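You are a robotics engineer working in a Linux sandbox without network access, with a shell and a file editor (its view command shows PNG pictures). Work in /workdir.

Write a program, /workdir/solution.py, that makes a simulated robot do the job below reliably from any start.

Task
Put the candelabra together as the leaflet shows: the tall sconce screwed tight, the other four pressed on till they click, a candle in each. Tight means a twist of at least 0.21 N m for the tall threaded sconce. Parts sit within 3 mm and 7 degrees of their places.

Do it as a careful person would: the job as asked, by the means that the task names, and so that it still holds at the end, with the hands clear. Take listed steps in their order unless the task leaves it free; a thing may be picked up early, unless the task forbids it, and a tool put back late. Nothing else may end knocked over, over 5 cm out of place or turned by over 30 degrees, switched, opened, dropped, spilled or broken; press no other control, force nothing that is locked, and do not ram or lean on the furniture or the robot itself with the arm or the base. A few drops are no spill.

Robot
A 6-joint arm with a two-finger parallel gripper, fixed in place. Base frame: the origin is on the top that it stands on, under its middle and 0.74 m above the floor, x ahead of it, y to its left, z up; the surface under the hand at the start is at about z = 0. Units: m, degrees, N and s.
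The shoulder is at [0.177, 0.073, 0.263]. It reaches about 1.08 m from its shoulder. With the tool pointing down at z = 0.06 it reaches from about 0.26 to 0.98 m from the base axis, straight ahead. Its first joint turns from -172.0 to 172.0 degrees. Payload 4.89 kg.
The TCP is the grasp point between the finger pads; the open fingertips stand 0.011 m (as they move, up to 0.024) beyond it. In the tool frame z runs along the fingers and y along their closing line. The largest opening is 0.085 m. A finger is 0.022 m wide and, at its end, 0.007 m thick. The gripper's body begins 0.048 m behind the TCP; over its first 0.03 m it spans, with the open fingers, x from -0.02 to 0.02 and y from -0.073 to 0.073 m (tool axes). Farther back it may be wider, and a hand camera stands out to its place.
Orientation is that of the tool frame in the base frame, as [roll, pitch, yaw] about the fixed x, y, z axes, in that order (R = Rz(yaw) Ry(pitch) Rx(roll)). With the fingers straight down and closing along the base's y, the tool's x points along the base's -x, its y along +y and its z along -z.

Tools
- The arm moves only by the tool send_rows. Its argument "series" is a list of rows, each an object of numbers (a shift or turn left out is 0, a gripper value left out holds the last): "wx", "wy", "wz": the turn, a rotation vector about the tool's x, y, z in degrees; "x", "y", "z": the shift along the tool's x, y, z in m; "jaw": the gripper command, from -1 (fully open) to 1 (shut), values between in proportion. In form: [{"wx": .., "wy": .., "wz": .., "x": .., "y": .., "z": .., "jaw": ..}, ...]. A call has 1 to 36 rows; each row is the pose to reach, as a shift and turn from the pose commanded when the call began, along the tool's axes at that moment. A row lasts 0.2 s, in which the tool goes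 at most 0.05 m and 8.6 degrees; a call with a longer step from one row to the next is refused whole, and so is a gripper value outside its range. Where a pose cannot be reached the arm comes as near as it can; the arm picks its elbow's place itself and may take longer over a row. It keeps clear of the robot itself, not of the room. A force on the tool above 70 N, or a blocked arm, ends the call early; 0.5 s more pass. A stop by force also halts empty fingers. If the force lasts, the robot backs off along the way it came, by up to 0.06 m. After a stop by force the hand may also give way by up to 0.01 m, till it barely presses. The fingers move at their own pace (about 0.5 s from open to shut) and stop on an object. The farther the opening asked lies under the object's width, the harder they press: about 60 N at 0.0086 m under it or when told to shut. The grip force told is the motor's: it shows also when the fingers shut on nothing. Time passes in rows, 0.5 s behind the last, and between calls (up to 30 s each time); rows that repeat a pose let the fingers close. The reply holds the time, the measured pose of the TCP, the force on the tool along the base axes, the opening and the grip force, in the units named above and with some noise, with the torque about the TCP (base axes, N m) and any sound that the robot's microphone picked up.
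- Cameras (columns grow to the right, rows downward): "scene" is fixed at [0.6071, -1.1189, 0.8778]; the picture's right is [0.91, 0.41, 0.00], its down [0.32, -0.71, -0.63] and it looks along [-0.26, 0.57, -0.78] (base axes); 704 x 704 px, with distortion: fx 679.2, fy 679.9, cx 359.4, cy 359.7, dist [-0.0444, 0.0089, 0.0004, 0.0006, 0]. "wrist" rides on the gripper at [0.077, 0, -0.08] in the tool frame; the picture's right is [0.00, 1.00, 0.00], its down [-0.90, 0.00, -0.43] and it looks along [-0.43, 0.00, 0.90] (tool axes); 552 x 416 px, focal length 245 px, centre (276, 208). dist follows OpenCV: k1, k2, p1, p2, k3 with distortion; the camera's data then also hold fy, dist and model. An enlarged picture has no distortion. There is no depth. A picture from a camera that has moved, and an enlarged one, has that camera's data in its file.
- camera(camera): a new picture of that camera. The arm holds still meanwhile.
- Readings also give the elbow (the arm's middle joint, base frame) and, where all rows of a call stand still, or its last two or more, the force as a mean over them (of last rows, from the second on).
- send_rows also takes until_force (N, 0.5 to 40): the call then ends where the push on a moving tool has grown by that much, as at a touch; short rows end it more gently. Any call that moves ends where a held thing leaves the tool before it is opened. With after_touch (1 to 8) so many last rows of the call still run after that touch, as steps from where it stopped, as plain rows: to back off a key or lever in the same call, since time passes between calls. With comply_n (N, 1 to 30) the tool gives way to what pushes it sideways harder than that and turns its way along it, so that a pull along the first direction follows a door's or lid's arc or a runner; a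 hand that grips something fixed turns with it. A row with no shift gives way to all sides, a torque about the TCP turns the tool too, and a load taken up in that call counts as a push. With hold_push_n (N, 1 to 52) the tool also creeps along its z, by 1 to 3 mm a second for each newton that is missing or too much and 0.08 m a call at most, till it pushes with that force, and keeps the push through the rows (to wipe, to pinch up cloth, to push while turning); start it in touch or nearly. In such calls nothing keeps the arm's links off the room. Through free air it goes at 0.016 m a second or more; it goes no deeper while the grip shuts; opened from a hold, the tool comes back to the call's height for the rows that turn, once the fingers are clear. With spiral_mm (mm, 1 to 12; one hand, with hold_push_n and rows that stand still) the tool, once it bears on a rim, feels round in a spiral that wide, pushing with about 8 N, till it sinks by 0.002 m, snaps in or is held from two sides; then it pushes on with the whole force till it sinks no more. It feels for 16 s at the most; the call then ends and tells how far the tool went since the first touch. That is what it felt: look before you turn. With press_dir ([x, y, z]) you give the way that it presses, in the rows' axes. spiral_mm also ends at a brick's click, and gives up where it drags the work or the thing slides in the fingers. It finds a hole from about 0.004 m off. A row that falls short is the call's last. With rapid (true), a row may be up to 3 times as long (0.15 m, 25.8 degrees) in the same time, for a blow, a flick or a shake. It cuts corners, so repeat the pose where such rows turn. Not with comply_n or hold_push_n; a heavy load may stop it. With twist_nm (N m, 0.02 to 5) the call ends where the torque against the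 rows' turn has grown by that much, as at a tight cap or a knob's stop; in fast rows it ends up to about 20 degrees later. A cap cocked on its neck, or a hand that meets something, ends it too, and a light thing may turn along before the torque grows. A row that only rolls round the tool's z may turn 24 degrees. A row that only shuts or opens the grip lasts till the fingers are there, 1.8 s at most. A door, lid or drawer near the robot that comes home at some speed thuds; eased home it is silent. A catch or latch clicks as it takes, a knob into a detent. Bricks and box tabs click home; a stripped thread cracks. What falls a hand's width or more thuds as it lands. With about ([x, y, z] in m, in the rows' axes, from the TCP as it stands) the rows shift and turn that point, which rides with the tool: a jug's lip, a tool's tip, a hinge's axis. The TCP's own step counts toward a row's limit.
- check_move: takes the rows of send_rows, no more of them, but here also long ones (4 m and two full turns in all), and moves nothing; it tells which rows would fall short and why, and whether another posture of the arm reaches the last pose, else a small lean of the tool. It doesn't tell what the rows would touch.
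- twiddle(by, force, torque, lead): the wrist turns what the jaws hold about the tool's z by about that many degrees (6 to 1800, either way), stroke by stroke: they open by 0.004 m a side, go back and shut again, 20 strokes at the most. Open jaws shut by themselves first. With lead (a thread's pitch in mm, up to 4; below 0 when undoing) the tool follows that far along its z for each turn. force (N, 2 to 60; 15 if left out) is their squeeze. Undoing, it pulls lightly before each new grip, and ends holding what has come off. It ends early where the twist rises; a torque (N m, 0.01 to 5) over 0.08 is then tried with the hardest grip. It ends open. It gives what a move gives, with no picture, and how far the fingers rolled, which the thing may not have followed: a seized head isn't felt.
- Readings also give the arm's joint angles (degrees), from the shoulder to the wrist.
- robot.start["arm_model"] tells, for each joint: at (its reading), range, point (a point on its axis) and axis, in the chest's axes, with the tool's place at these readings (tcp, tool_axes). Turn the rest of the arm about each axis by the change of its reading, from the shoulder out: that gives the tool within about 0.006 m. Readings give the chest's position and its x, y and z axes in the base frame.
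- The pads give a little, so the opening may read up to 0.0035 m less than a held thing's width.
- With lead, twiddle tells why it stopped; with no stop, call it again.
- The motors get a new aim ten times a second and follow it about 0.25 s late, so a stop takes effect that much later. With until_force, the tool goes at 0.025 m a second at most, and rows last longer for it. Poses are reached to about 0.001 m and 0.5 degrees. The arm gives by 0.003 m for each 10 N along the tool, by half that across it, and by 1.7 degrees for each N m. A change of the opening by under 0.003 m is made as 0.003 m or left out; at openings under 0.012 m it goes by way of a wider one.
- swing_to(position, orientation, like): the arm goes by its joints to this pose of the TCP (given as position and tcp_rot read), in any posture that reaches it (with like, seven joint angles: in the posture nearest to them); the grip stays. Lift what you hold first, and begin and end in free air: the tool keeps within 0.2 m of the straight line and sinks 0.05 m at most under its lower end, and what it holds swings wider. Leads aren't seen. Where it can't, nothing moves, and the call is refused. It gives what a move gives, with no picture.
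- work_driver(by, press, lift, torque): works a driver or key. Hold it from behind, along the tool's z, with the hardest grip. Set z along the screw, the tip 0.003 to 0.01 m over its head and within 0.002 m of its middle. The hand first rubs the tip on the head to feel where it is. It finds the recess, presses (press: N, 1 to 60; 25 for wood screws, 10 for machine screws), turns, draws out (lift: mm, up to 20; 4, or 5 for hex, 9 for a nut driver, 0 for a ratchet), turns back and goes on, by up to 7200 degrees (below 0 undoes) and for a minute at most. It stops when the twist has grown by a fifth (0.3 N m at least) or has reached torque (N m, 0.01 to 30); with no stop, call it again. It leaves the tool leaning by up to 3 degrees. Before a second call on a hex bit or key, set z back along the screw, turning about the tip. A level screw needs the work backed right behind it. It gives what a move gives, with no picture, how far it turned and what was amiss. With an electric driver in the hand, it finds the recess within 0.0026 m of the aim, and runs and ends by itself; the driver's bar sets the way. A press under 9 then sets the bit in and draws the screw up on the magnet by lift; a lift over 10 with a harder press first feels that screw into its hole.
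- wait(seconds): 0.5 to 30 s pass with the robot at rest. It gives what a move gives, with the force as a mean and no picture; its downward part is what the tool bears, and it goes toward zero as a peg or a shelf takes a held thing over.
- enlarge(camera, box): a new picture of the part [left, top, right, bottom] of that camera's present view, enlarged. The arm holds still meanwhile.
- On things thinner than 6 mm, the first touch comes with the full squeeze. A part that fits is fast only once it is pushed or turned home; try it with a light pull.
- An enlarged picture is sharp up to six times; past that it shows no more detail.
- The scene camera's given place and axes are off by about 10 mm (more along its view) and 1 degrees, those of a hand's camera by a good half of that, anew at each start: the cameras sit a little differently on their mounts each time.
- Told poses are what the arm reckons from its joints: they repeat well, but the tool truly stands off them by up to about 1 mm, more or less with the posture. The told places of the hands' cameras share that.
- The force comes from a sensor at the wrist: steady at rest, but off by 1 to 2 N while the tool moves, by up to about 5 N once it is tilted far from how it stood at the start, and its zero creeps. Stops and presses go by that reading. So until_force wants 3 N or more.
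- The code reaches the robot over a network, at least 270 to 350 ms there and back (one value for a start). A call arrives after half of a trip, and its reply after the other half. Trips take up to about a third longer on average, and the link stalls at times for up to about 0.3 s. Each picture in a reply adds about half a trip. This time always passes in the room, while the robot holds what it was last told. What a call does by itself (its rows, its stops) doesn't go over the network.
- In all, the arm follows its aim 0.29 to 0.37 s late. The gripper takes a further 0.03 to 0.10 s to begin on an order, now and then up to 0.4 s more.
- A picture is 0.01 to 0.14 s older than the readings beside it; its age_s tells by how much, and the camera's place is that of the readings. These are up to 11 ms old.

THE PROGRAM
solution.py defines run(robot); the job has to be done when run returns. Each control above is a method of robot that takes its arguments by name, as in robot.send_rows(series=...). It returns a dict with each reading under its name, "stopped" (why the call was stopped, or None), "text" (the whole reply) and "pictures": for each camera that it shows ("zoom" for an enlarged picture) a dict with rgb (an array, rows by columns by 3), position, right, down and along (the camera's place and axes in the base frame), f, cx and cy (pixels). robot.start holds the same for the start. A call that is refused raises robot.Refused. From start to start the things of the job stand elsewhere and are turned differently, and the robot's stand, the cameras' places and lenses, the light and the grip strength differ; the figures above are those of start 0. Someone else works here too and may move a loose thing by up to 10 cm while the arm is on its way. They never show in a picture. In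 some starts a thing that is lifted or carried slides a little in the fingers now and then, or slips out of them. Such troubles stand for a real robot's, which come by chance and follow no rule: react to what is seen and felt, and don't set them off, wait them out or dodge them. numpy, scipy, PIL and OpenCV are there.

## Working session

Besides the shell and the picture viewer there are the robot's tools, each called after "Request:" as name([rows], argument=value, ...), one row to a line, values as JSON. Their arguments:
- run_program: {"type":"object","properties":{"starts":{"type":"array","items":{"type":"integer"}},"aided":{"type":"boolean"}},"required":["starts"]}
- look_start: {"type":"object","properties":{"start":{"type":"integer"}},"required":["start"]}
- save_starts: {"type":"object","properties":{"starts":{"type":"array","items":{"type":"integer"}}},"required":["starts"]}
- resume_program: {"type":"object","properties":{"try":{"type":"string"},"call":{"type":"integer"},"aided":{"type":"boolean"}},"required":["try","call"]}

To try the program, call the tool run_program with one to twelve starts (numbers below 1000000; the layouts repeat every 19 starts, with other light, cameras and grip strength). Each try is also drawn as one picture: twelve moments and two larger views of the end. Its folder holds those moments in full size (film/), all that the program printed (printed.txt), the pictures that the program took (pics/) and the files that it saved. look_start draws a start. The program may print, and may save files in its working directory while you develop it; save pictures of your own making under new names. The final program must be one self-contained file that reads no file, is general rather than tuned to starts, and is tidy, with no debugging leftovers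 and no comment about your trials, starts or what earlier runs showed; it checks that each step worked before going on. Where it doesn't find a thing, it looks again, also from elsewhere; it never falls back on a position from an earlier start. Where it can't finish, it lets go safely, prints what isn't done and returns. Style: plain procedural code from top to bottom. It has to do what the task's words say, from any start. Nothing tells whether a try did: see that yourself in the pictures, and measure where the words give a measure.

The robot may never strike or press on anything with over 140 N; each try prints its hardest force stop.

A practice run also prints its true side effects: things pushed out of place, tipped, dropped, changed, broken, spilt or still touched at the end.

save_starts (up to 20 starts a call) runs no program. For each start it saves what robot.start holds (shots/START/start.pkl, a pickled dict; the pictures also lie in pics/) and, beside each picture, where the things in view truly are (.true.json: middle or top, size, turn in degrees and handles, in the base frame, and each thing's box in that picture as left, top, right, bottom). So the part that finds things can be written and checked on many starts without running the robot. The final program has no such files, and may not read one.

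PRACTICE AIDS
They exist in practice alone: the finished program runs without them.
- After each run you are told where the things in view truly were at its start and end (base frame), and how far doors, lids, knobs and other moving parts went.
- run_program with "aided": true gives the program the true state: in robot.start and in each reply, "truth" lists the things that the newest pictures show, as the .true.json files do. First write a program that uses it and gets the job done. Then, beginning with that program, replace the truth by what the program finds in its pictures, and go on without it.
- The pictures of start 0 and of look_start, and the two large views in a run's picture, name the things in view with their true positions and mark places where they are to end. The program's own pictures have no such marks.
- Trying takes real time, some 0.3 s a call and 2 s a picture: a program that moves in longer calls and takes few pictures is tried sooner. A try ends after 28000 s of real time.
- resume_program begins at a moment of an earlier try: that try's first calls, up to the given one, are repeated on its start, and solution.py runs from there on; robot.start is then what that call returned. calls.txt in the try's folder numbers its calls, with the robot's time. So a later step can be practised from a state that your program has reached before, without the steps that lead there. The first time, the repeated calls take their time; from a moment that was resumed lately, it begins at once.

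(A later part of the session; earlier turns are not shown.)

```bash
cd /workdir && ls src tmp runs | head -150 && wc -l src/* && cat src/a_geometry.py src/b_arm.py
```

```text
runs:
002_start1
003_start9
004_start9
005_start9
006_start9
007_start9
008_start9
009_start9
010_start9
011_start9
012_start9
013_start9
014_start9
015_start9
016_start9
017_start9
018_start9
019_start13
019_start15
020_start0
020_start1
020_start2
020_start3
020_start4
020_start5
020_start6
020_start7
020_start8
021_start1
021_start10
021_start11
021_start12
021_start14
021_start16
021_start17
021_start18
021_start7
021_start9
022_start8
023_start4
024_start13
025_start16
026_start16
027_start0

src:
a_geometry.py
b_arm.py
c_vision.py
d_measure.py
e_find.py
f_survey.py
g_plan.py
h_steps.py
z_dev.py

tmp:
b1.py
chart0.pkl
chart1.pkl
chart10.pkl
chart11.pkl
chart12.pkl
chart13.pkl
chart14.pkl
chart15.pkl
chart16.pkl
chart17.pkl
chart18.pkl
chart2.pkl
chart3.pkl
chart4.pkl
chart5.pkl
chart6.pkl
chart7.pkl
chart8.pkl
chart9.pkl
cols.pkl
core0.py
dev.py
e1.py
e2.py
e2h.py
e3.py
e4.py
e5.py
e6.py
e7.py
e8.py
e9.py
ed.py
g.png
g2.png
g3.py
g4.py
geo.py
geo1.pkl
geo2.pkl
geo2.py
geofit.py
gr.py
grid.py
k1.pkl
k1.py
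k2.py
k3.py
lib.py
m0.png
m1.png
m2.png
m3.png
m4.png
mk.sh
mont.py
mounts.pkl
nv.py
o1.txt
o2.txt
p0.py
p1.py
p2.py
p3.py
p4.py
p5.py
pr.sh
prof
s1.py
s2.py
show.py
t1.py
t10.py
t11.py
t2.py
t3.py
t4.py
t5.py
t6.py
t7.py
t8.py
t9.py
tall.pkl
tr.py
tri.py
v1.py
v2.py
v3.py
v4.py
vis0.py
x_collect.py
  213 src/a_geometry.py
  295 src/b_arm.py
   70 src/c_vision.py
   98 src/d_measure.py
  145 src/e_find.py
  218 src/f_survey.py
  169 src/g_plan.py
  324 src/h_steps.py
   91 src/z_dev.py
 1623 total
"""Put the candelabra together: foot, long arm, bead, short arm, tall sconce, drip sconces, candles.

Parts are found by colour and measured by fitting their shapes to the edges in the wrist camera's
pictures. Every move is checked against a model of what stands on the table. Poses are 4 x 4
matrices in the base frame; a part's z runs up its axis from the middle of its underside.
"""
from functools import cache

import cv2
import numpy as np
from scipy.spatial.transform import Rotation

MM = 0.001
UP = np.array([0.0, 0.0, 1.0])


class Record:
    """A plain bundle of named values."""

    def __init__(self, **values):
        self.__dict__.update(values)


# ---------------------------------------------------------------- poses

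def pose(position=(0, 0, 0), rotvec=(0, 0, 0)):
    """A pose, or a stack of poses, from positions and rotation vectors in radians."""
    position, rotvec = np.broadcast_arrays(np.array(position, float), np.array(rotvec, float))
    T = np.zeros(position.shape[:-1] + (4, 4))
    T[..., :3, :3] = Rotation.from_rotvec(rotvec.copy()).as_matrix()
    T[..., :3, 3] = position
    T[..., 3, 3] = 1
    return T


def shift(x=0.0, y=0.0, z=0.0):
    return pose(np.stack(np.broadcast_arrays(x, y, z), -1))


def turn(axis, degrees):
    return pose(rotvec=np.multiply.outer(np.radians(degrees), np.eye(3)['xyz'.index(axis)]))


def inverse(T):
    return np.linalg.inv(T)


def apply(T, points):
    return points @ np.swapaxes(T[..., :3, :3], -1, -2) + T[..., None, :3, 3]


def rotvec_of(T):
    return Rotation.from_matrix(T[..., :3, :3]).as_rotvec()


def norm(vectors):
    return np.linalg.norm(vectors, axis=-1)


def dot(a, b):
    return np.sum(a * b, -1)


def angle_between(a, b):
    return np.degrees(np.arctan2(norm(np.cross(a, b)), dot(a, b)))


def tilt_of(T):
    return angle_between(T[..., :3, 2], UP)


def levelled(T):
    """The pose turned about its own z until its y is level."""
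    return T @ turn('z', np.degrees(np.arctan2(-T[2, 1], -T[2, 0])))


def squared(T, frame, keep):
    """The pose set upright in a frame, with its heading and with its offsets along the axes to keep."""
    offset = inverse(frame) @ T
    return frame @ pose(offset[:3, 3] * keep, rotvec_of(offset) * UP)


def grid(*ranges):
    """Every combination of the given values, as one flat array per range."""
    return [values.ravel() for values in np.meshgrid(*ranges, indexing='ij')]


# ---------------------------------------------------------------- shapes (sizes in mm)

def lathe(profile, x=0.0, sides=32):
    """Rings of a turned body; the profile (radius, height) runs up its outside."""
    a = np.arange(sides) * 2 * np.pi / sides
    grow = 2 / (1 + np.cos(np.pi / sides))
    return MM * np.array([np.c_[x + grow * r * np.cos(a), grow * r * np.sin(a), np.full(sides, z)]
                          for r, z in profile])


def prism(profile, x=0.0, y=0.0):
    """Rings of a square-cornered body; the profile is (half length, half width, height)."""
    return MM * np.array([[[x + a, y + b, z], [x - a, y + b, z], [x - a, y - b, z], [x + a, y - b, z]]
                          for a, b, z in profile])


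def cuboid(a, b, low, high, x=0.0, y=0.0):
    return prism([(0, 0, low), (a, b, low), (a, b, high), (0, 0, high)], x, y)


def make_mesh(*bodies):
    """Faces of the bodies, and their edges with the two faces that meet there."""
    quads, ends, faces, flat = [], [], [], []
    for rings in bodies:
        after = np.roll(rings, -1, 1)
        q = np.stack([rings[:-1], after[:-1], after[1:], rings[1:]], 2)
        ids = sum(map(len, quads)) + np.arange(q.shape[0] * q.shape[1]).reshape(q.shape[:2])
        quads.append(q.reshape(-1, 4, 3))
        flat.append(np.full(ids.size, 0.99 if rings.shape[1] == 4 else 0.5))
        for axis, corner in ((0, 1), (1, 3)):
            ends.append(q[:, :, [0, corner]].reshape(-1, 2, 3))
            faces.append(np.c_[ids.ravel(), np.roll(ids, 1, axis).ravel()])
    quads, ends, faces, flat = map(np.concatenate, (quads, ends, faces, flat))
    normals = np.cross(quads[:, 2] - quads[:, 0], quads[:, 3] - quads[:, 1])
    normals /= norm(normals)[:, None] + 1e-15
    real = norm(ends[:, 0] - ends[:, 1]) > 1e-6
    ends, faces = ends[real], faces[real]
    corners = quads[:, 0]
    middle = (corners.min(0) + corners.max(0)) / 2
    return Record(bodies=bodies, quads=quads, normals=normals, ends=ends, faces=faces, corners=corners, middle=middle,
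                  radius=norm(corners - middle).max(), round=bodies[0].shape[1] > 4,
                  bands=[rings[k:k + 2].reshape(-1, 3) for rings in bodies for k in range(len(rings) - 1)],
                  sharp=dot(normals[faces[:, 0]], normals[faces[:, 1]]) < flat[faces[:, 0]])


def rod(radius, low, high, x=0.0, y=0.0):
    """A solid for collision checks: middle, half sizes and the rounding of its upright edges."""
    return MM * np.array([x, y, (low + high) / 2, radius, radius, (high - low) / 2, radius])


def box(a, b, low, high, x=0.0, y=0.0):
    return MM * np.array([x, y, (low + high) / 2, a, b, (high - low) / 2, 0])


def solid_distance(solid, points):
    q = np.abs(points - solid[:3]) - solid[3:6]
    x, y = q[..., 0] + solid[6], q[..., 1] + solid[6]
    side = np.hypot(np.maximum(x, 0), np.maximum(y, 0)) + np.minimum(np.maximum(x, y), 0) - solid[6]
    return np.hypot(np.maximum(side, 0), np.maximum(q[..., 2], 0)) + np.minimum(np.maximum(side, q[..., 2]), 0)


def solid_points(solid, spacing):
    """Points spread over the surface of a solid."""
    points = np.column_stack(grid(*[np.linspace(-1, 1, int(np.ceil(2 * h / spacing)) + 1) for h in solid[3:6]]))
    points = points[np.abs(points).max(1) == 1]
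    if solid[6]:
        points[:, :2] *= (np.abs(points[:, :2]).max(1) / (norm(points[:, :2]) + 1e-9))[:, None]
    return solid[:3] + points * solid[3:6]


def cross_arm(name, half, pin, depth):
    bar = prism([(6.35, 6.35, 0), (half, 12, 0), (half, 12, 10), (6.35, 6.35, 10), (6.35, 6.35, 0)])
    pins = [lathe([(0, 10), (2.8, 10), (2.8, 17), (0, 17)], x, 12) for x in (pin, -pin)]
    return Record(name=name, colour='iron', holds=[(24, 0, 10, 0), (24, 2.5, 12.5, 10), (24, 2.5, 12.5, -10)],
                  symmetry=180, rests=(0,), depth=depth, slack=3, pin=pin, mesh=make_mesh(bar, *pins),
                  solids=[box(half, 12, 0, 10), rod(3, 10, 17, pin), rod(3, 10, 17, -pin)])


POST = Record(mesh=make_mesh(prism([(0, 0, 56), (6, 6, 56), (6, 6, 104), (3.5, 3.5, 108), (0, 0, 108)])))

# For each part: its holds (a width, the heights between which the pads bear, and the roll of the closing
# line; the first hold is for fitting it), the step of the turns about its axis that leave it the same,
# the tilts at which it rests on a flat top, how deep it goes onto its seat, and how far above the seat
# it may come to bear when it is rightly on.
FOOT = Record(
    name='foot', colour='iron', holds=[(12, 60, 100, 0)], symmetry=90, rests=(0,),
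    mesh=make_mesh(lathe([(0, 0), (75, 0), (75, 7.6), (45, 11), (22.5, 16.5), (11.3, 27.5), (16.9, 41.7),
                          (11.6, 49.6), (18, 52.7), (18, 56), (0, 56)], sides=48), *POST.mesh.bodies,
                   lathe([(0, 108), (4, 108), (4, 119), (3, 120), (0, 120)], sides=16)),
    solids=[rod(75, 0, 10), rod(45, 10, 17), rod(19, 17, 56), box(6, 6, 56, 120)])
LONG_ARM = cross_arm('long arm', 122, 110, 64)
SHORT_ARM = cross_arm('short arm', 88, 76, 22)
BEAD = Record(
    name='bead', colour='oak', holds=[(38, 6, 26, 0), (32, 4, 28, 90), (32, 4, 28, -90)], symmetry=15,
    rests=(0, 90), depth=54, slack=3,
    mesh=make_mesh(lathe([(9.9, 0), (13.9, 0), (18.7, 8), (19.4, 16), (18.7, 24), (13.9, 32), (9.9, 32), (9.9, 0)])),
    solids=[rod(19.4, 0, 32)])
TALL_SCONCE = Record(
    name='tall sconce', colour='brass', holds=[(28.8, 14, 42, 0), (42, 9, 33, 90), (42, 9, 33, -90)], symmetry=15,
    rests=(0, 90, 180), depth=12, slack=10,
    mesh=make_mesh(lathe([(0, 12), (5, 12), (5, 0), (12, 0), (12, 4), (14.5, 8.3), (14.5, 42), (11.9, 42),
                          (11.9, 18.5), (0, 18.5)])),
    solids=[rod(14.5, 0, 42)])
DRIP_SCONCE = Record(
    name='drip sconce', colour='brass', holds=[(27.5, 13.5, 33, 0), (46, 3, 22, 0)], symmetry=15,
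    rests=(0, 47, 115, 180), depth=7, slack=5,
    mesh=make_mesh(lathe([(0, 0), (11, 0), (11, 6.7), (23.1, 12), (23.1, 13), (13.7, 11), (13.7, 33), (12, 33),
                          (12, 10), (0, 10)])),
    solids=[rod(11, 0, 7), rod(17, 7, 10), rod(23, 10, 13), rod(13.7, 13, 33)])
CANDLE = Record(
    name='candle', colour='wax', holds=[(20.8, 66, 95, 0)], symmetry=15, rests=(0, 90), depth=21, slack=10,
    mesh=make_mesh(lathe([(0, 0), (9.4, 0), (10.5, 3.6), (10.5, 97.5), (8.1, 105.5), (1.2, 110), (0, 110)])),
    solids=[rod(10.5, 0, 110)])
PARTS = (FOOT, LONG_ARM, SHORT_ARM, CANDLE, DRIP_SCONCE, TALL_SCONCE, BEAD)

# The felt board with its candle rack (at its +x end) and pegs, the leaflet, and the robot's own stand.
BOARD = Record(
    name='board', colour='felt', rests=(0,), mesh=make_mesh(cuboid(400, 125, 0, 9), cuboid(85, 55, 9, 35, 275, -52.5)),
    solids=[box(400, 125, 0, 9), box(86, 56, 9, 35, 275, -52.5)]
    + [rod(3, 9, 16, x, y) for x, y in ((-285, -10), (-165, -85), (-245, -85), (-325, -85))],
    holes=MM * np.array([(215, -85, 13), (275, -85, 13), (335, -85, 13), (245, -20, 13), (305, -20, 13)]))
LEAFLET = Record(name='leaflet', lean=28, mesh=make_mesh(cuboid(210, 0.5, 0, 310)), solids=[box(215, 52, 0, 313, 0, 48)])
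STAND = Record(
    name='stand', mesh=make_mesh(cuboid(150, 160, 68, 102, 5, -59), lathe([(0, 102), (80, 102), (80, 330), (0, 330)], 60)),
    solids=[box(150, 160, 66, 103, 5, -59), rod(85, 103, 330, 60), rod(115, 190, 350, 60),
            rod(52, 103, 1200, -92, -175), rod(220, 870, 1200, -92, -175)])


# ---------------------------------------------------------------- the arm and the hand

SHOULDER = np.array([0.06, 0.0, 0.263])
UPPER_ARM, FOREARM, ARM_OFFSET, WRIST_LINK, HAND_LENGTH = 0.425, 0.3922, 0.1333, 0.1, 0.242
JOINT_LOW = np.radians([-166, -90, 3, -60, 22, -170])
JOINT_HIGH = np.radians([166, 108, 157, 265, 158, 170])
SPARE_LOW, SPARE_HIGH = np.radians([[2, 2, 12, 2, 2, 3], [2, 2, 2, 2, 2, 3]])
JOINT_WEIGHTS = np.array([1, 1, 1, 0.6, 0.6, 0.3])
LINK_RADII = np.r_[np.full(6, 0.062), np.linspace(0.06, 0.047, 10), np.full(11, 0.058), np.full(4, 0.047)]
OPEN = 0.085
CAMERA = shift(0.077, 0, -0.0795) @ turn('y', -25.48) @ turn('z', 90)


def joints_for(T):
    """The six joint angles for tool poses, elbow up; not a number where a pose is out of reach."""
    along, across = T[..., :3, 2], T[..., :3, 0]
    wrist = T[..., :3, 3] - HAND_LENGTH * along - SHOULDER
    with np.errstate(invalid='ignore', divide='ignore'):
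        pan = np.arctan2(wrist[..., 1], wrist[..., 0]) - np.arcsin(ARM_OFFSET / norm(wrist[..., :2]))
        ahead = np.stack([np.cos(pan), np.sin(pan), 0 * pan], -1)
        side = np.cross(UP, ahead)
        link = np.cross(side, along)
        link /= norm(link)[..., None]
        end = wrist + WRIST_LINK * link
        x, z = dot(end, ahead), end[..., 2]
        elbow = np.arccos((x * x + z * z - UPPER_ARM ** 2 - FOREARM ** 2) / (2 * UPPER_ARM * FOREARM))
        lift = np.arctan2(x, z) - np.arctan2(FOREARM * np.sin(elbow), UPPER_ARM + FOREARM * np.cos(elbow))
        pitch = lift + elbow - np.arctan2(link[..., 2], -dot(link, ahead))
        roll = np.arctan2(dot(np.cross(link, across), along), dot(link, across))
        return np.stack([pan, lift, elbow, pitch, np.arccos(dot(side, along)), roll], -1)


def in_reach(q, spare=1.0):
    return ((q > JOINT_LOW + spare * SPARE_LOW) & (q < JOINT_HIGH - spare * SPARE_HIGH)).all(-1)


def arm_frames(q):
    """Frames at the shoulder, the elbow, the two wrist joints and the TCP."""
    q = np.degrees(np.moveaxis(q, -1, 0))
    shoulder = pose(SHOULDER) @ turn('z', q[0]) @ turn('y', q[1])
    elbow = shoulder @ shift(z=UPPER_ARM) @ turn('y', q[2])
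    first = elbow @ shift(z=FOREARM) @ turn('y', -q[3])
    second = first @ shift(WRIST_LINK, ARM_OFFSET) @ turn('x', 90 - q[4])
    return shoulder, elbow, first, second, second @ turn('z', -q[5]) @ turn('y', 180) @ shift(z=HAND_LENGTH)


def link_points(q):
    """Points along the middles of the upper arm, the forearm and the wrist."""
    shoulder, elbow, first, second, _ = arm_frames(q)
    return np.concatenate([
        apply(shoulder, np.linspace([0, 0.138, 0.2], [0, 0.138, UPPER_ARM], 6)),
        apply(elbow, np.linspace([0, 0, 0], [0, 0, FOREARM], 10)),
        apply(first, np.linspace([0, -0.02, 0], [0, ARM_OFFSET, 0], 6)),
        apply(second, np.linspace([-WRIST_LINK - 0.02, 0, 0], [0, 0, 0], 5)),
        apply(second, np.linspace([0, 0, 0.02], [0, 0, -0.07], 4))], -2)


def fingertip(width):
    """How far the fingertips stand beyond the TCP."""
    return MM * np.interp(width / MM, [12, 25, 40, 60, 85], [25.1, 25.0, 23.6, 19.8, 11.5])


def finger_solids(width):
    y, tip = width / MM / 2, fingertip(width) / MM
    return [solid for s in (1, -1) for solid in (box(11, 3.7, tip - 37.5, tip, 0, s * (y + 3.7)),
                                                 box(11, 3.3, tip - 45, tip - 7, 0, s * (y + 10.7)),
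                                                 box(19, 15, tip - 62, tip - 37, 0, s * (y + 15)))]


BODY_SOLIDS = [box(20, 72, -95, -48), rod(42, -170, -82), box(16, 17, -122, -83, -40), box(16, 17, -116, -80, 81)]
BODY_POINTS = np.concatenate([solid_points(solid, 16 * MM) for solid in BODY_SOLIDS])


def hand_points(width):
    """Points on the hand in the tool frame, and the gap that each should keep beyond the least."""
    fingers = np.concatenate([solid_points(solid, spacing * MM)
                              for solid, spacing in zip(finger_solids(width), (6, 8, 12) * 2)])
    points = np.concatenate([fingers, BODY_POINTS])
    return points, np.interp(fingertip(width) - points[:, 2], [0.03, 0.07], [0, 0.005])


def distance_to(things, points, cap=0.06):
    """Distance from points to the table and the given things, up to a cap."""
    gap = np.minimum(points[..., 2], cap)
    flat, least = points.reshape(-1, 3), gap.reshape(-1)
    for thing in things:
        local = (flat - thing.T[:3, 3]) @ thing.T[:3, :3]
        solids = np.array(thing.kind.solids)
        low, high = (solids[:, :3] - solids[:, 3:6]).min(0) - cap, (solids[:, :3] + solids[:, 3:6]).max(0) + cap
        near = np.flatnonzero(((local > low) & (local < high)).all(1))
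        for solid in solids if len(near) else ():
            least[near] = np.minimum(least[near], solid_distance(solid, local[near]))
    return gap


def load_points(kind):
    return np.concatenate([solid_points(solid, 14 * MM) for solid in kind.solids])


def clearance(things, poses, width, load=None):
    """For each tool pose the least gap from hand, arm and load (points in the tool frame) to the things."""
    q = joints_for(poses)
    good = in_reach(q, 0)
    gap = np.full(len(poses), -1.0)
    if good.any():
        points, extra = hand_points(width)
        if load is not None:
            points, extra = np.concatenate([points, load]), np.r_[extra, np.zeros(len(load))]
        links = link_points(q[good])
        to_own_arm = norm(apply(poses[good], BODY_POINTS[::5])[:, :, None] - links[:, None, :16]).min((1, 2))
        gap[good] = np.min([(distance_to(things, apply(poses[good], points)) - extra).min(1),
                            (distance_to(things, links, 0.12) - LINK_RADII).min(1), np.sign(to_own_arm - 0.062)], 0)
    return gap


# ---------------------------------------------------------------- the model of what is where

def add_thing(job, kind, T):
    job.things.append(Record(kind=kind, T=T, parent=None))
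    return job.things[-1]


def middle_of(thing):
    return apply(thing.T, thing.kind.mesh.middle)[0]


def things_of(job, kind):
    return [thing for thing in job.things if thing.kind is kind]


def obstacles(job, *besides):
    return [thing for thing in job.things if thing not in (job.held, *besides)]


def loose_parts(job):
    return [thing for thing in obstacles(job, job.foot) if thing.kind in PARTS and not thing.parent]


def forget(job, thing):
    """Drop a thing from the model and note where to look for it."""
    job.things.remove(thing)
    job.foot = None if thing is job.foot else job.foot
    job.lost_at.append(middle_of(thing) * [1, 1, 0])


def set_pose(job, thing, T):
    """Give a thing a new pose; what sits on it goes along."""
    for child in job.things:
        if child.parent is thing:
            set_pose(job, child, T @ inverse(thing.T) @ child.T)
    thing.T = T


# ---------------------------------------------------------------- moving

def tool_pose(job):
    return pose(job.reading['position'], Rotation.from_euler('xyz', job.reading['tcp_rot'], degrees=True).as_rotvec())


def held_points(job):
    return apply(job.grasp, load_points(job.held.kind)) if job.held else None


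def take_reading(job, reading):
    """Keep the newest reading, and notice when a held part has left the fingers.

    The arm stands within half a step of its resolution from the commanded pose, which is reckoned
    along and held that near to the reading.
    """
    job.reading = reading
    tool = tool_pose(job)
    aim = tool if reading['stopped'] else job.aim
    job.aim = (pose(np.clip((aim - tool)[:3, 3], -0.6 * MM, 0.6 * MM)) @ tool
               @ pose(rotvec=np.clip(rotvec_of(inverse(tool) @ aim), -0.005, 0.005)))
    job.clicked |= any(sound in str(reading.get('heard')) for sound in ('snap', 'click'))
    if job.held:
        job.held.T = tool @ job.grasp
        if reading['width'] < job.held_width - 5 * MM or 'left the' in (reading['stopped'] or ''):
            lost, job.held = job.held, None
            forget(job, lost)
            raise RuntimeError(f'the {lost.kind.name} slipped out of the fingers')
    return reading


def send(job, poses, **options):
    """Send tool poses as the rows of one call."""
    steps = inverse(job.aim) @ poses
    rows = [dict(zip(('x', 'y', 'z', 'wx', 'wy', 'wz'), values))
            for values in np.c_[steps[:, :3, 3], np.degrees(rotvec_of(steps))].round(6).tolist()]
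    job.aim = poses[-1]
    return take_reading(job, job.robot.send_rows(series=rows, **options))


def bear_down(job, rows, **options):
    """Let the tool creep straight down, as the options say, for so many still rows."""
    return send(job, np.array([job.aim] * rows), press_dir=(-job.aim[2, :3]).tolist(), **options)


def set_fingers(job, width):
    take_reading(job, job.robot.send_rows(series=[{'jaw': float(np.clip(1 - 2 * width / OPEN, -1, 1))}]))


def straight_leg(start, end, count=200):
    share = np.linspace(0, 1, count)[:, None]
    return pose(share * (end - start)[:3, 3]) @ start @ pose(rotvec=share * rotvec_of(inverse(start) @ end))


def joint_leg(start, end, count=500):
    return arm_frames(np.linspace(joints_for(start), joints_for(end), count))[-1]


def leg_rows(leg, step):
    """How many rows of at most this step (and a matching turn) it takes to reach each pose of a leg."""
    moves = inverse(leg[:-1]) @ leg[1:]
    return np.r_[0, np.cumsum(np.maximum(norm(moves[:, :3, 3]) / step, np.degrees(norm(rotvec_of(moves))) / 7))]


def follow(job, leg, step=0.04):
    """Go along a leg, starting and stopping softly."""
    rows = leg_rows(leg, step)
    calls = int(np.ceil(rows[-1] / 24 + 1e-9))
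    for call in range(calls):
        count = int(np.ceil(rows[-1] / calls)) + 2
        pace = np.minimum(np.minimum(np.arange(count), np.arange(count)[::-1]) + 1, 3)
        at = (call + np.cumsum(pace) / pace.sum()) * rows[-1] / calls
        poses = leg[np.minimum(np.searchsorted(rows, at - 1e-9), len(leg) - 1)]
        reading = send(job, poses)
        if reading['stopped'] or norm((tool_pose(job) - poses[-1])[:3, 3]) > 0.012:
            raise RuntimeError(f"a move fell short ({reading['stopped']})")


def settle_at(job, goal):
    """Go straight to a pose nearby and correct until the tool stands there."""
    for _ in range(3):
        if leg_rows(np.array([job.aim, goal]), 0.02)[-1] > 0.015:
            follow(job, straight_leg(job.aim, goal), 0.02)


def feel_to(job, goal, force):
    """Go slowly and straight towards a pose; tell whether a touch ended the move."""
    count = int(np.clip(np.ceil(leg_rows(np.array([job.aim, goal]), 4.5 * MM)[-1]), 1, 36))
    return bool(send(job, straight_leg(job.aim, goal, count + 1)[1:], until_force=force)['stopped'])


def drawn_in(T):
    """The pose, brought towards the shoulder as far as it takes to be in reach."""
    inward = np.r_[(SHOULDER - T[:3, 3])[:2], 0]
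    options = pose(np.outer(np.arange(0, 0.3, 0.02), inward / norm(inward))) @ T
    return options[np.argmax(in_reach(joints_for(options), 0.5))]


def leg_is_clear(things, leg, width, load, straight):
    """A straight leg may stay as tight as its ends are; any other must soon leave them for free air."""
    rows = leg_rows(leg, 0.012)
    at = np.linspace(0, rows[-1], int(rows[-1]) + 2)
    poses = leg[np.searchsorted(rows, at - 1e-9)]
    gap = clearance(things, poses, width, load)
    if straight:
        need = min(gap[0], 0.012)
    else:
        need = np.minimum(np.minimum(gap[0] + 3 * MM * at, gap[-1] + 3 * MM * at[::-1]), 0.02)
    return (gap > np.maximum(need - 1 * MM, -0.1)).all() and np.abs(np.diff(joints_for(poses), axis=0)).max() < 1


def find_route(job, start, goal, width, load):
    """Legs from start to goal: straight out, across by the joints as low as is clear, straight in."""
    things = obstacles(job)
    low = min(start[2, 3], goal[2, 3])
    detours = [[(0, 0, max(height - T[2, 3], 0), 0) for T in (start, goal)] for height in low + np.arange(0, 0.4, 0.04)]
    detours += list(np.random.default_rng(0).uniform([-0.12, -0.12, 0, 0], [0.12, 0.12, 0.25, 1], (60, 2, 4)))
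    for detour in detours:
        first, last = (drawn_in(pose(way[:3]) @ T @ pose(rotvec=way[3] * np.cross(T[2, :3], UP)))
                       for way, T in zip(detour, (start, goal)))
        if not in_reach(joints_for(np.array([first, last])), 0).all():
            continue
        legs = [straight_leg(start, first), joint_leg(first, last), straight_leg(goal, last)]
        if all(leg_is_clear(things, legs[k], width, load, k != 1) for k in (0, 2, 1)):
            return [leg for leg in (legs[0], legs[1], legs[2][::-1]) if leg_rows(leg, 0.04)[-1] > 0.01]
    return None


def travel(job, goal):
    """Take the tool to a pose by a clear route; tell whether there was one."""
    legs = find_route(job, job.aim, goal, job.reading['width'], held_points(job))
    for leg in legs or ():
        follow(job, leg, 0.02 if job.held and job.held.kind is FOOT else 0.04)
    return legs is not None


def go_to(job, goal):
    if not travel(job, goal):
        raise RuntimeError('there is no clear route')
    settle_at(job, goal)
```

```bash
cd /workdir && cat src/c_vision.py src/d_measure.py
```

```text
# ---------------------------------------------------------------- pictures

ANY_TILT = (0, -15, 15, -30, 30, -45, 45)


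def hand_kind(width):
    solids = finger_solids(width) + BODY_SOLIDS[:1]
    bodies = [cuboid(a, b, z - c, z + c, x, y) for x, y, z, a, b, c, _ in np.array(solids) / MM]
    return Record(mesh=make_mesh(*bodies), solids=solids)


def make_view(job, picture, target):
    """A wrist picture of a target, with its camera's told pose and the hand as it stood."""
    tool = tool_pose(job)
    told = pose(picture['position'], rotvec_of(np.c_[picture['right'], picture['down'], picture['along']]))
    job.told_offsets.append((told - tool @ CAMERA)[:3, 3])
    told[:3, 3] -= np.median(job.told_offsets, 0)
    return Record(rgb=picture['rgb'], told=told, hand=Record(kind=hand_kind(job.reading['width']), T=tool),
                  target=target, f=picture['f'], centre=np.array([picture['cx'], picture['cy']]) - 0.5,
                  smooth=cv2.GaussianBlur(picture['rgb'].astype(np.float32), (0, 0), 0.9))


def project(view, camera, points):
    local = apply(inverse(camera), points)
    return local[..., :2] / np.maximum(local[..., 2:], 0.005) * view.f + view.centre


def photograph(job, target, radius):
    """An enlarged wrist picture of a ball round the target."""
    lens = job.robot.start['pictures']['wrist']
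    height, width = lens['rgb'].shape[:2]
    x, y, z = apply(inverse(tool_pose(job) @ CAMERA @ job.mount), target)[0]
    half = np.array([width / height, 1]) * np.clip(lens['f'] * radius * norm([x, y, z]) / z ** 2, height / 12, height / 2)
    middle = np.clip([lens['cx'] + lens['f'] * x / z, lens['cy'] + lens['f'] * y / z], half, [width, height] - half)
    reply = job.robot.enlarge(camera='wrist', box=[int(round(edge)) for edge in (*(middle - half), *(middle + half))])
    return make_view(job, reply['pictures']['zoom'], target)


def blocked_sight(job, poses, target, margin):
    """A cost for each tool pose at which a thing or the arm comes near the line from camera to target."""
    others = [thing for thing in obstacles(job)
              if thing.kind in (STAND, LEAFLET) or distance_to([thing], target[None])[0] > 8 * MM]
    line = target + ((poses @ CAMERA)[:, None, :3, 3] - target) * np.linspace(0.1, 0.9, 30)[:, None]
    upper_arm = apply(arm_frames(np.nan_to_num(joints_for(poses)))[0], np.linspace([0, 0.138, 0], [0, 0.138, UPPER_ARM], 8))
    gap = np.minimum(distance_to(others, line), norm(line[:, :, None] - upper_arm[:, None]).min(2) - 0.07)
    return 150 * np.maximum(0, margin - gap.min(1))


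def look_at(job, target, radius, distance=None, unlike=(), tilts=ANY_TILT):
    """Bring the camera to where it sees a ball round the target, from another side than the given views."""
    distance = distance or max(0.19, radius / 0.36)
    off_axis = np.clip(np.radians(30) - np.arctan(radius / distance), np.radians(16), np.radians(20))
    aim = CAMERA[:3, 3] + distance * np.array([-np.sin(off_axis), 0, np.cos(off_axis)])
    yaw, tilt, extra = grid(np.arange(0, 360, 20), tilts, (0, 0.05, 0.12))
    poses = pose(target) @ turn('z', yaw) @ turn('y', 180 + tilt) @ pose(-aim) @ shift(z=-extra)
    eyes, q = (poses @ CAMERA)[:, :3, 3], joints_for(poses)
    cost = np.abs(q - joints_for(tool_pose(job))) @ JOINT_WEIGHTS + np.abs(tilt) / 20 + 20 * extra
    for view in unlike:
        cost += np.maximum(0, 32 - angle_between(eyes - target, view.told[:3, 3] - target)) / 4
    cost += blocked_sight(job, poses, target, min(radius, 0.03))
    cost[~in_reach(q)] = np.inf
    order = np.argsort(cost)[:np.isfinite(cost).sum()]
    for batch in np.array_split(order, len(order) // 20 + 1):
        clear = clearance(obstacles(job), poses[batch], job.reading['width'], held_points(job)) > 0.022
        for k in batch[clear][:3]:
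            if travel(job, poses[k]):
                return photograph(job, target, radius)
    return None


# ---------------------------------------------------------------- measuring

def hidden(mesh, eye, points):
    """Which points the mesh hides from the eye, all in the mesh's frame."""
    rays, centre = points - eye, mesh.middle - eye
    near = norm(np.cross(rays, centre)) < mesh.radius * norm(rays)
    if near.any():
        quads = mesh.quads - eye
        offset = dot(quads[:, 0], mesh.normals)
        front, rays = offset < 0, rays[near]
        hit = (rays @ mesh.normals[front].T) * (1 - 0.6 * MM / norm(rays))[:, None] < offset[front]
        for k in range(4):
            hit &= rays @ np.cross(quads[front, k], quads[front, (k + 1) % 4]).T <= 1e-12
        near[near] = hit.any(1)
    return near


def in_picture(view, pixels, border=0):
    return ((pixels > border) & (pixels < np.array(view.rgb.shape[1::-1]) - 1 - border)).all(-1)


def outline(view, camera, mesh, T, blockers):
    """Points on a mesh's edges in sight, their pixels, the edges' directions, and the share in sight."""
    eye = camera[:3, 3]
    local_eye = apply(inverse(T), eye)[0]
    front = (dot(local_eye - mesh.quads[:, 0], mesh.normals) > 0)[mesh.faces]
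    ends = apply(T, mesh.ends[(front[:, 0] != front[:, 1]) | (front[:, 0] & mesh.sharp)])
    steps = np.diff(project(view, camera, ends), axis=1)[:, 0]
    run = np.r_[0, np.cumsum(norm(steps) + 1e-9)]
    at = np.interp(np.arange(0.5, run[-1], max(4, run[-1] / 1000)), run, np.arange(len(run)))
    k = at.astype(int)
    points = ends[k, 0] + (at - k)[:, None] * (ends[k, 1] - ends[k, 0])
    pixels = project(view, camera, points)
    own = ~hidden(mesh, local_eye, apply(inverse(T), points))
    seen = own & in_picture(view, pixels, 4)
    for other in [view.hand, *blockers]:
        into = inverse(other.T)
        seen[seen] = ~hidden(other.kind.mesh, apply(into, eye)[0], apply(into, points[seen]))
    along = steps[k[seen]]
    return points[seen], pixels[seen], along / norm(along)[:, None], seen.sum() / max(own.sum(), 1)


def edges_across(view, pixels, along, reach):
    """Where the picture has edges on lines across an outline, and how distinct they are."""
    across, t = along[:, ::-1] * [1, -1], np.arange(-reach - 2, reach + 3.0)
    profile = 0
    for side in (-2, 0, 2):
        at = ((pixels + side * along)[:, None] + t[:, None] * across[:, None]).astype(np.float32)
        profile += cv2.remap(view.smooth, at, None, cv2.INTER_LINEAR, borderMode=cv2.BORDER_REPLICATE) / 3
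    slope = norm((profile[:, 2:] - profile[:, :-2]) / (profile.mean(1, keepdims=True) + 25))
    left, middle, right = slope[:, :-2], slope[:, 1:-1], slope[:, 2:]
    peak = (middle > left) & (middle >= right)
    offsets = t[2:-2] + peak * 0.5 * (left - right) / np.minimum(left - 2 * middle + right, -1e-9)
    return across, offsets, peak * middle ** 2 / (middle ** 2 + 0.1 ** 2)


def fit(job, thing, views, doubt, scales=(2, 1, 0.5, 0.3), others=None, mount_doubt=1e-9):
    """Fit a thing's pose (and perhaps the camera's mount) to the edges in the views.

    The doubt is the spread of the present pose: sideways and in height (mm), in tilt and in heading
    (degrees). Edges are sought at each of the scales (mm) in turn. The answer holds the new pose, the
    share of its outline that lies on edges, and the share that is in sight.
    """
    others = [other for other in job.things if other is not thing] if others is None else others
    spread = np.repeat([*np.multiply(doubt[:2], MM), *np.radians(doubt[2:]), mount_doubt, 2 * mount_doubt],
                       [2, 1, 2, 1, 3, 3])
    middle, state = middle_of(thing), np.zeros(12)
    T, mount, match, sight = thing.T, job.mount, [[0.0]], []
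    for scale in scales:
        terms, sight = [], []
        for view in views:
            camera = view.told @ mount
            points, pixels, along, share = outline(view, camera, thing.kind.mesh, T, others)
            sight.append(share)
            if len(points) < 8:
                continue
            seen, lever = apply(inverse(camera), points), points - middle - state[:3]
            zoom = view.f / seen[:, 2:]
            reach = int(np.clip(3 * scale * MM * np.median(zoom), 4, 60))
            across, offsets, strength = edges_across(view, pixels, along, reach)
            pull = np.c_[across, -dot(across, seen[:, :2]) / seen[:, 2]] * zoom
            push = pull @ camera[:3, :3].T
            slopes = np.c_[push, np.cross(lever, push), -pull, -np.cross(seen, pull)]
            terms.append((slopes, offsets + (slopes @ state)[:, None], strength, np.maximum(scale * MM * zoom, 0.8)))
        for _ in range(5 if terms else 0):
            normal, wanted, match = np.diag(spread ** -2.0), np.zeros(12), []
            for slopes, offsets, strength, width in terms:
                odds = strength * np.exp(-0.5 * ((offsets - (slopes @ state)[:, None]) / width) ** 2)
                weight = 0.1 / (odds.sum(1) + 0.15) / width[:, 0] ** 2
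                normal += slopes.T @ (slopes * (weight * odds.sum(1))[:, None])
                wanted += slopes.T @ (weight * dot(odds, offsets))
                match.append(odds.max(1))
            state = np.linalg.solve(normal, wanted)
        T = pose(middle + state[:3], state[3:6]) @ pose(-middle) @ thing.T
        mount = job.mount @ pose(state[6:9], state[9:])
    return Record(kind=thing.kind, T=T, mount=mount, match=np.concatenate(match).mean(), sight=np.mean(sight))
```

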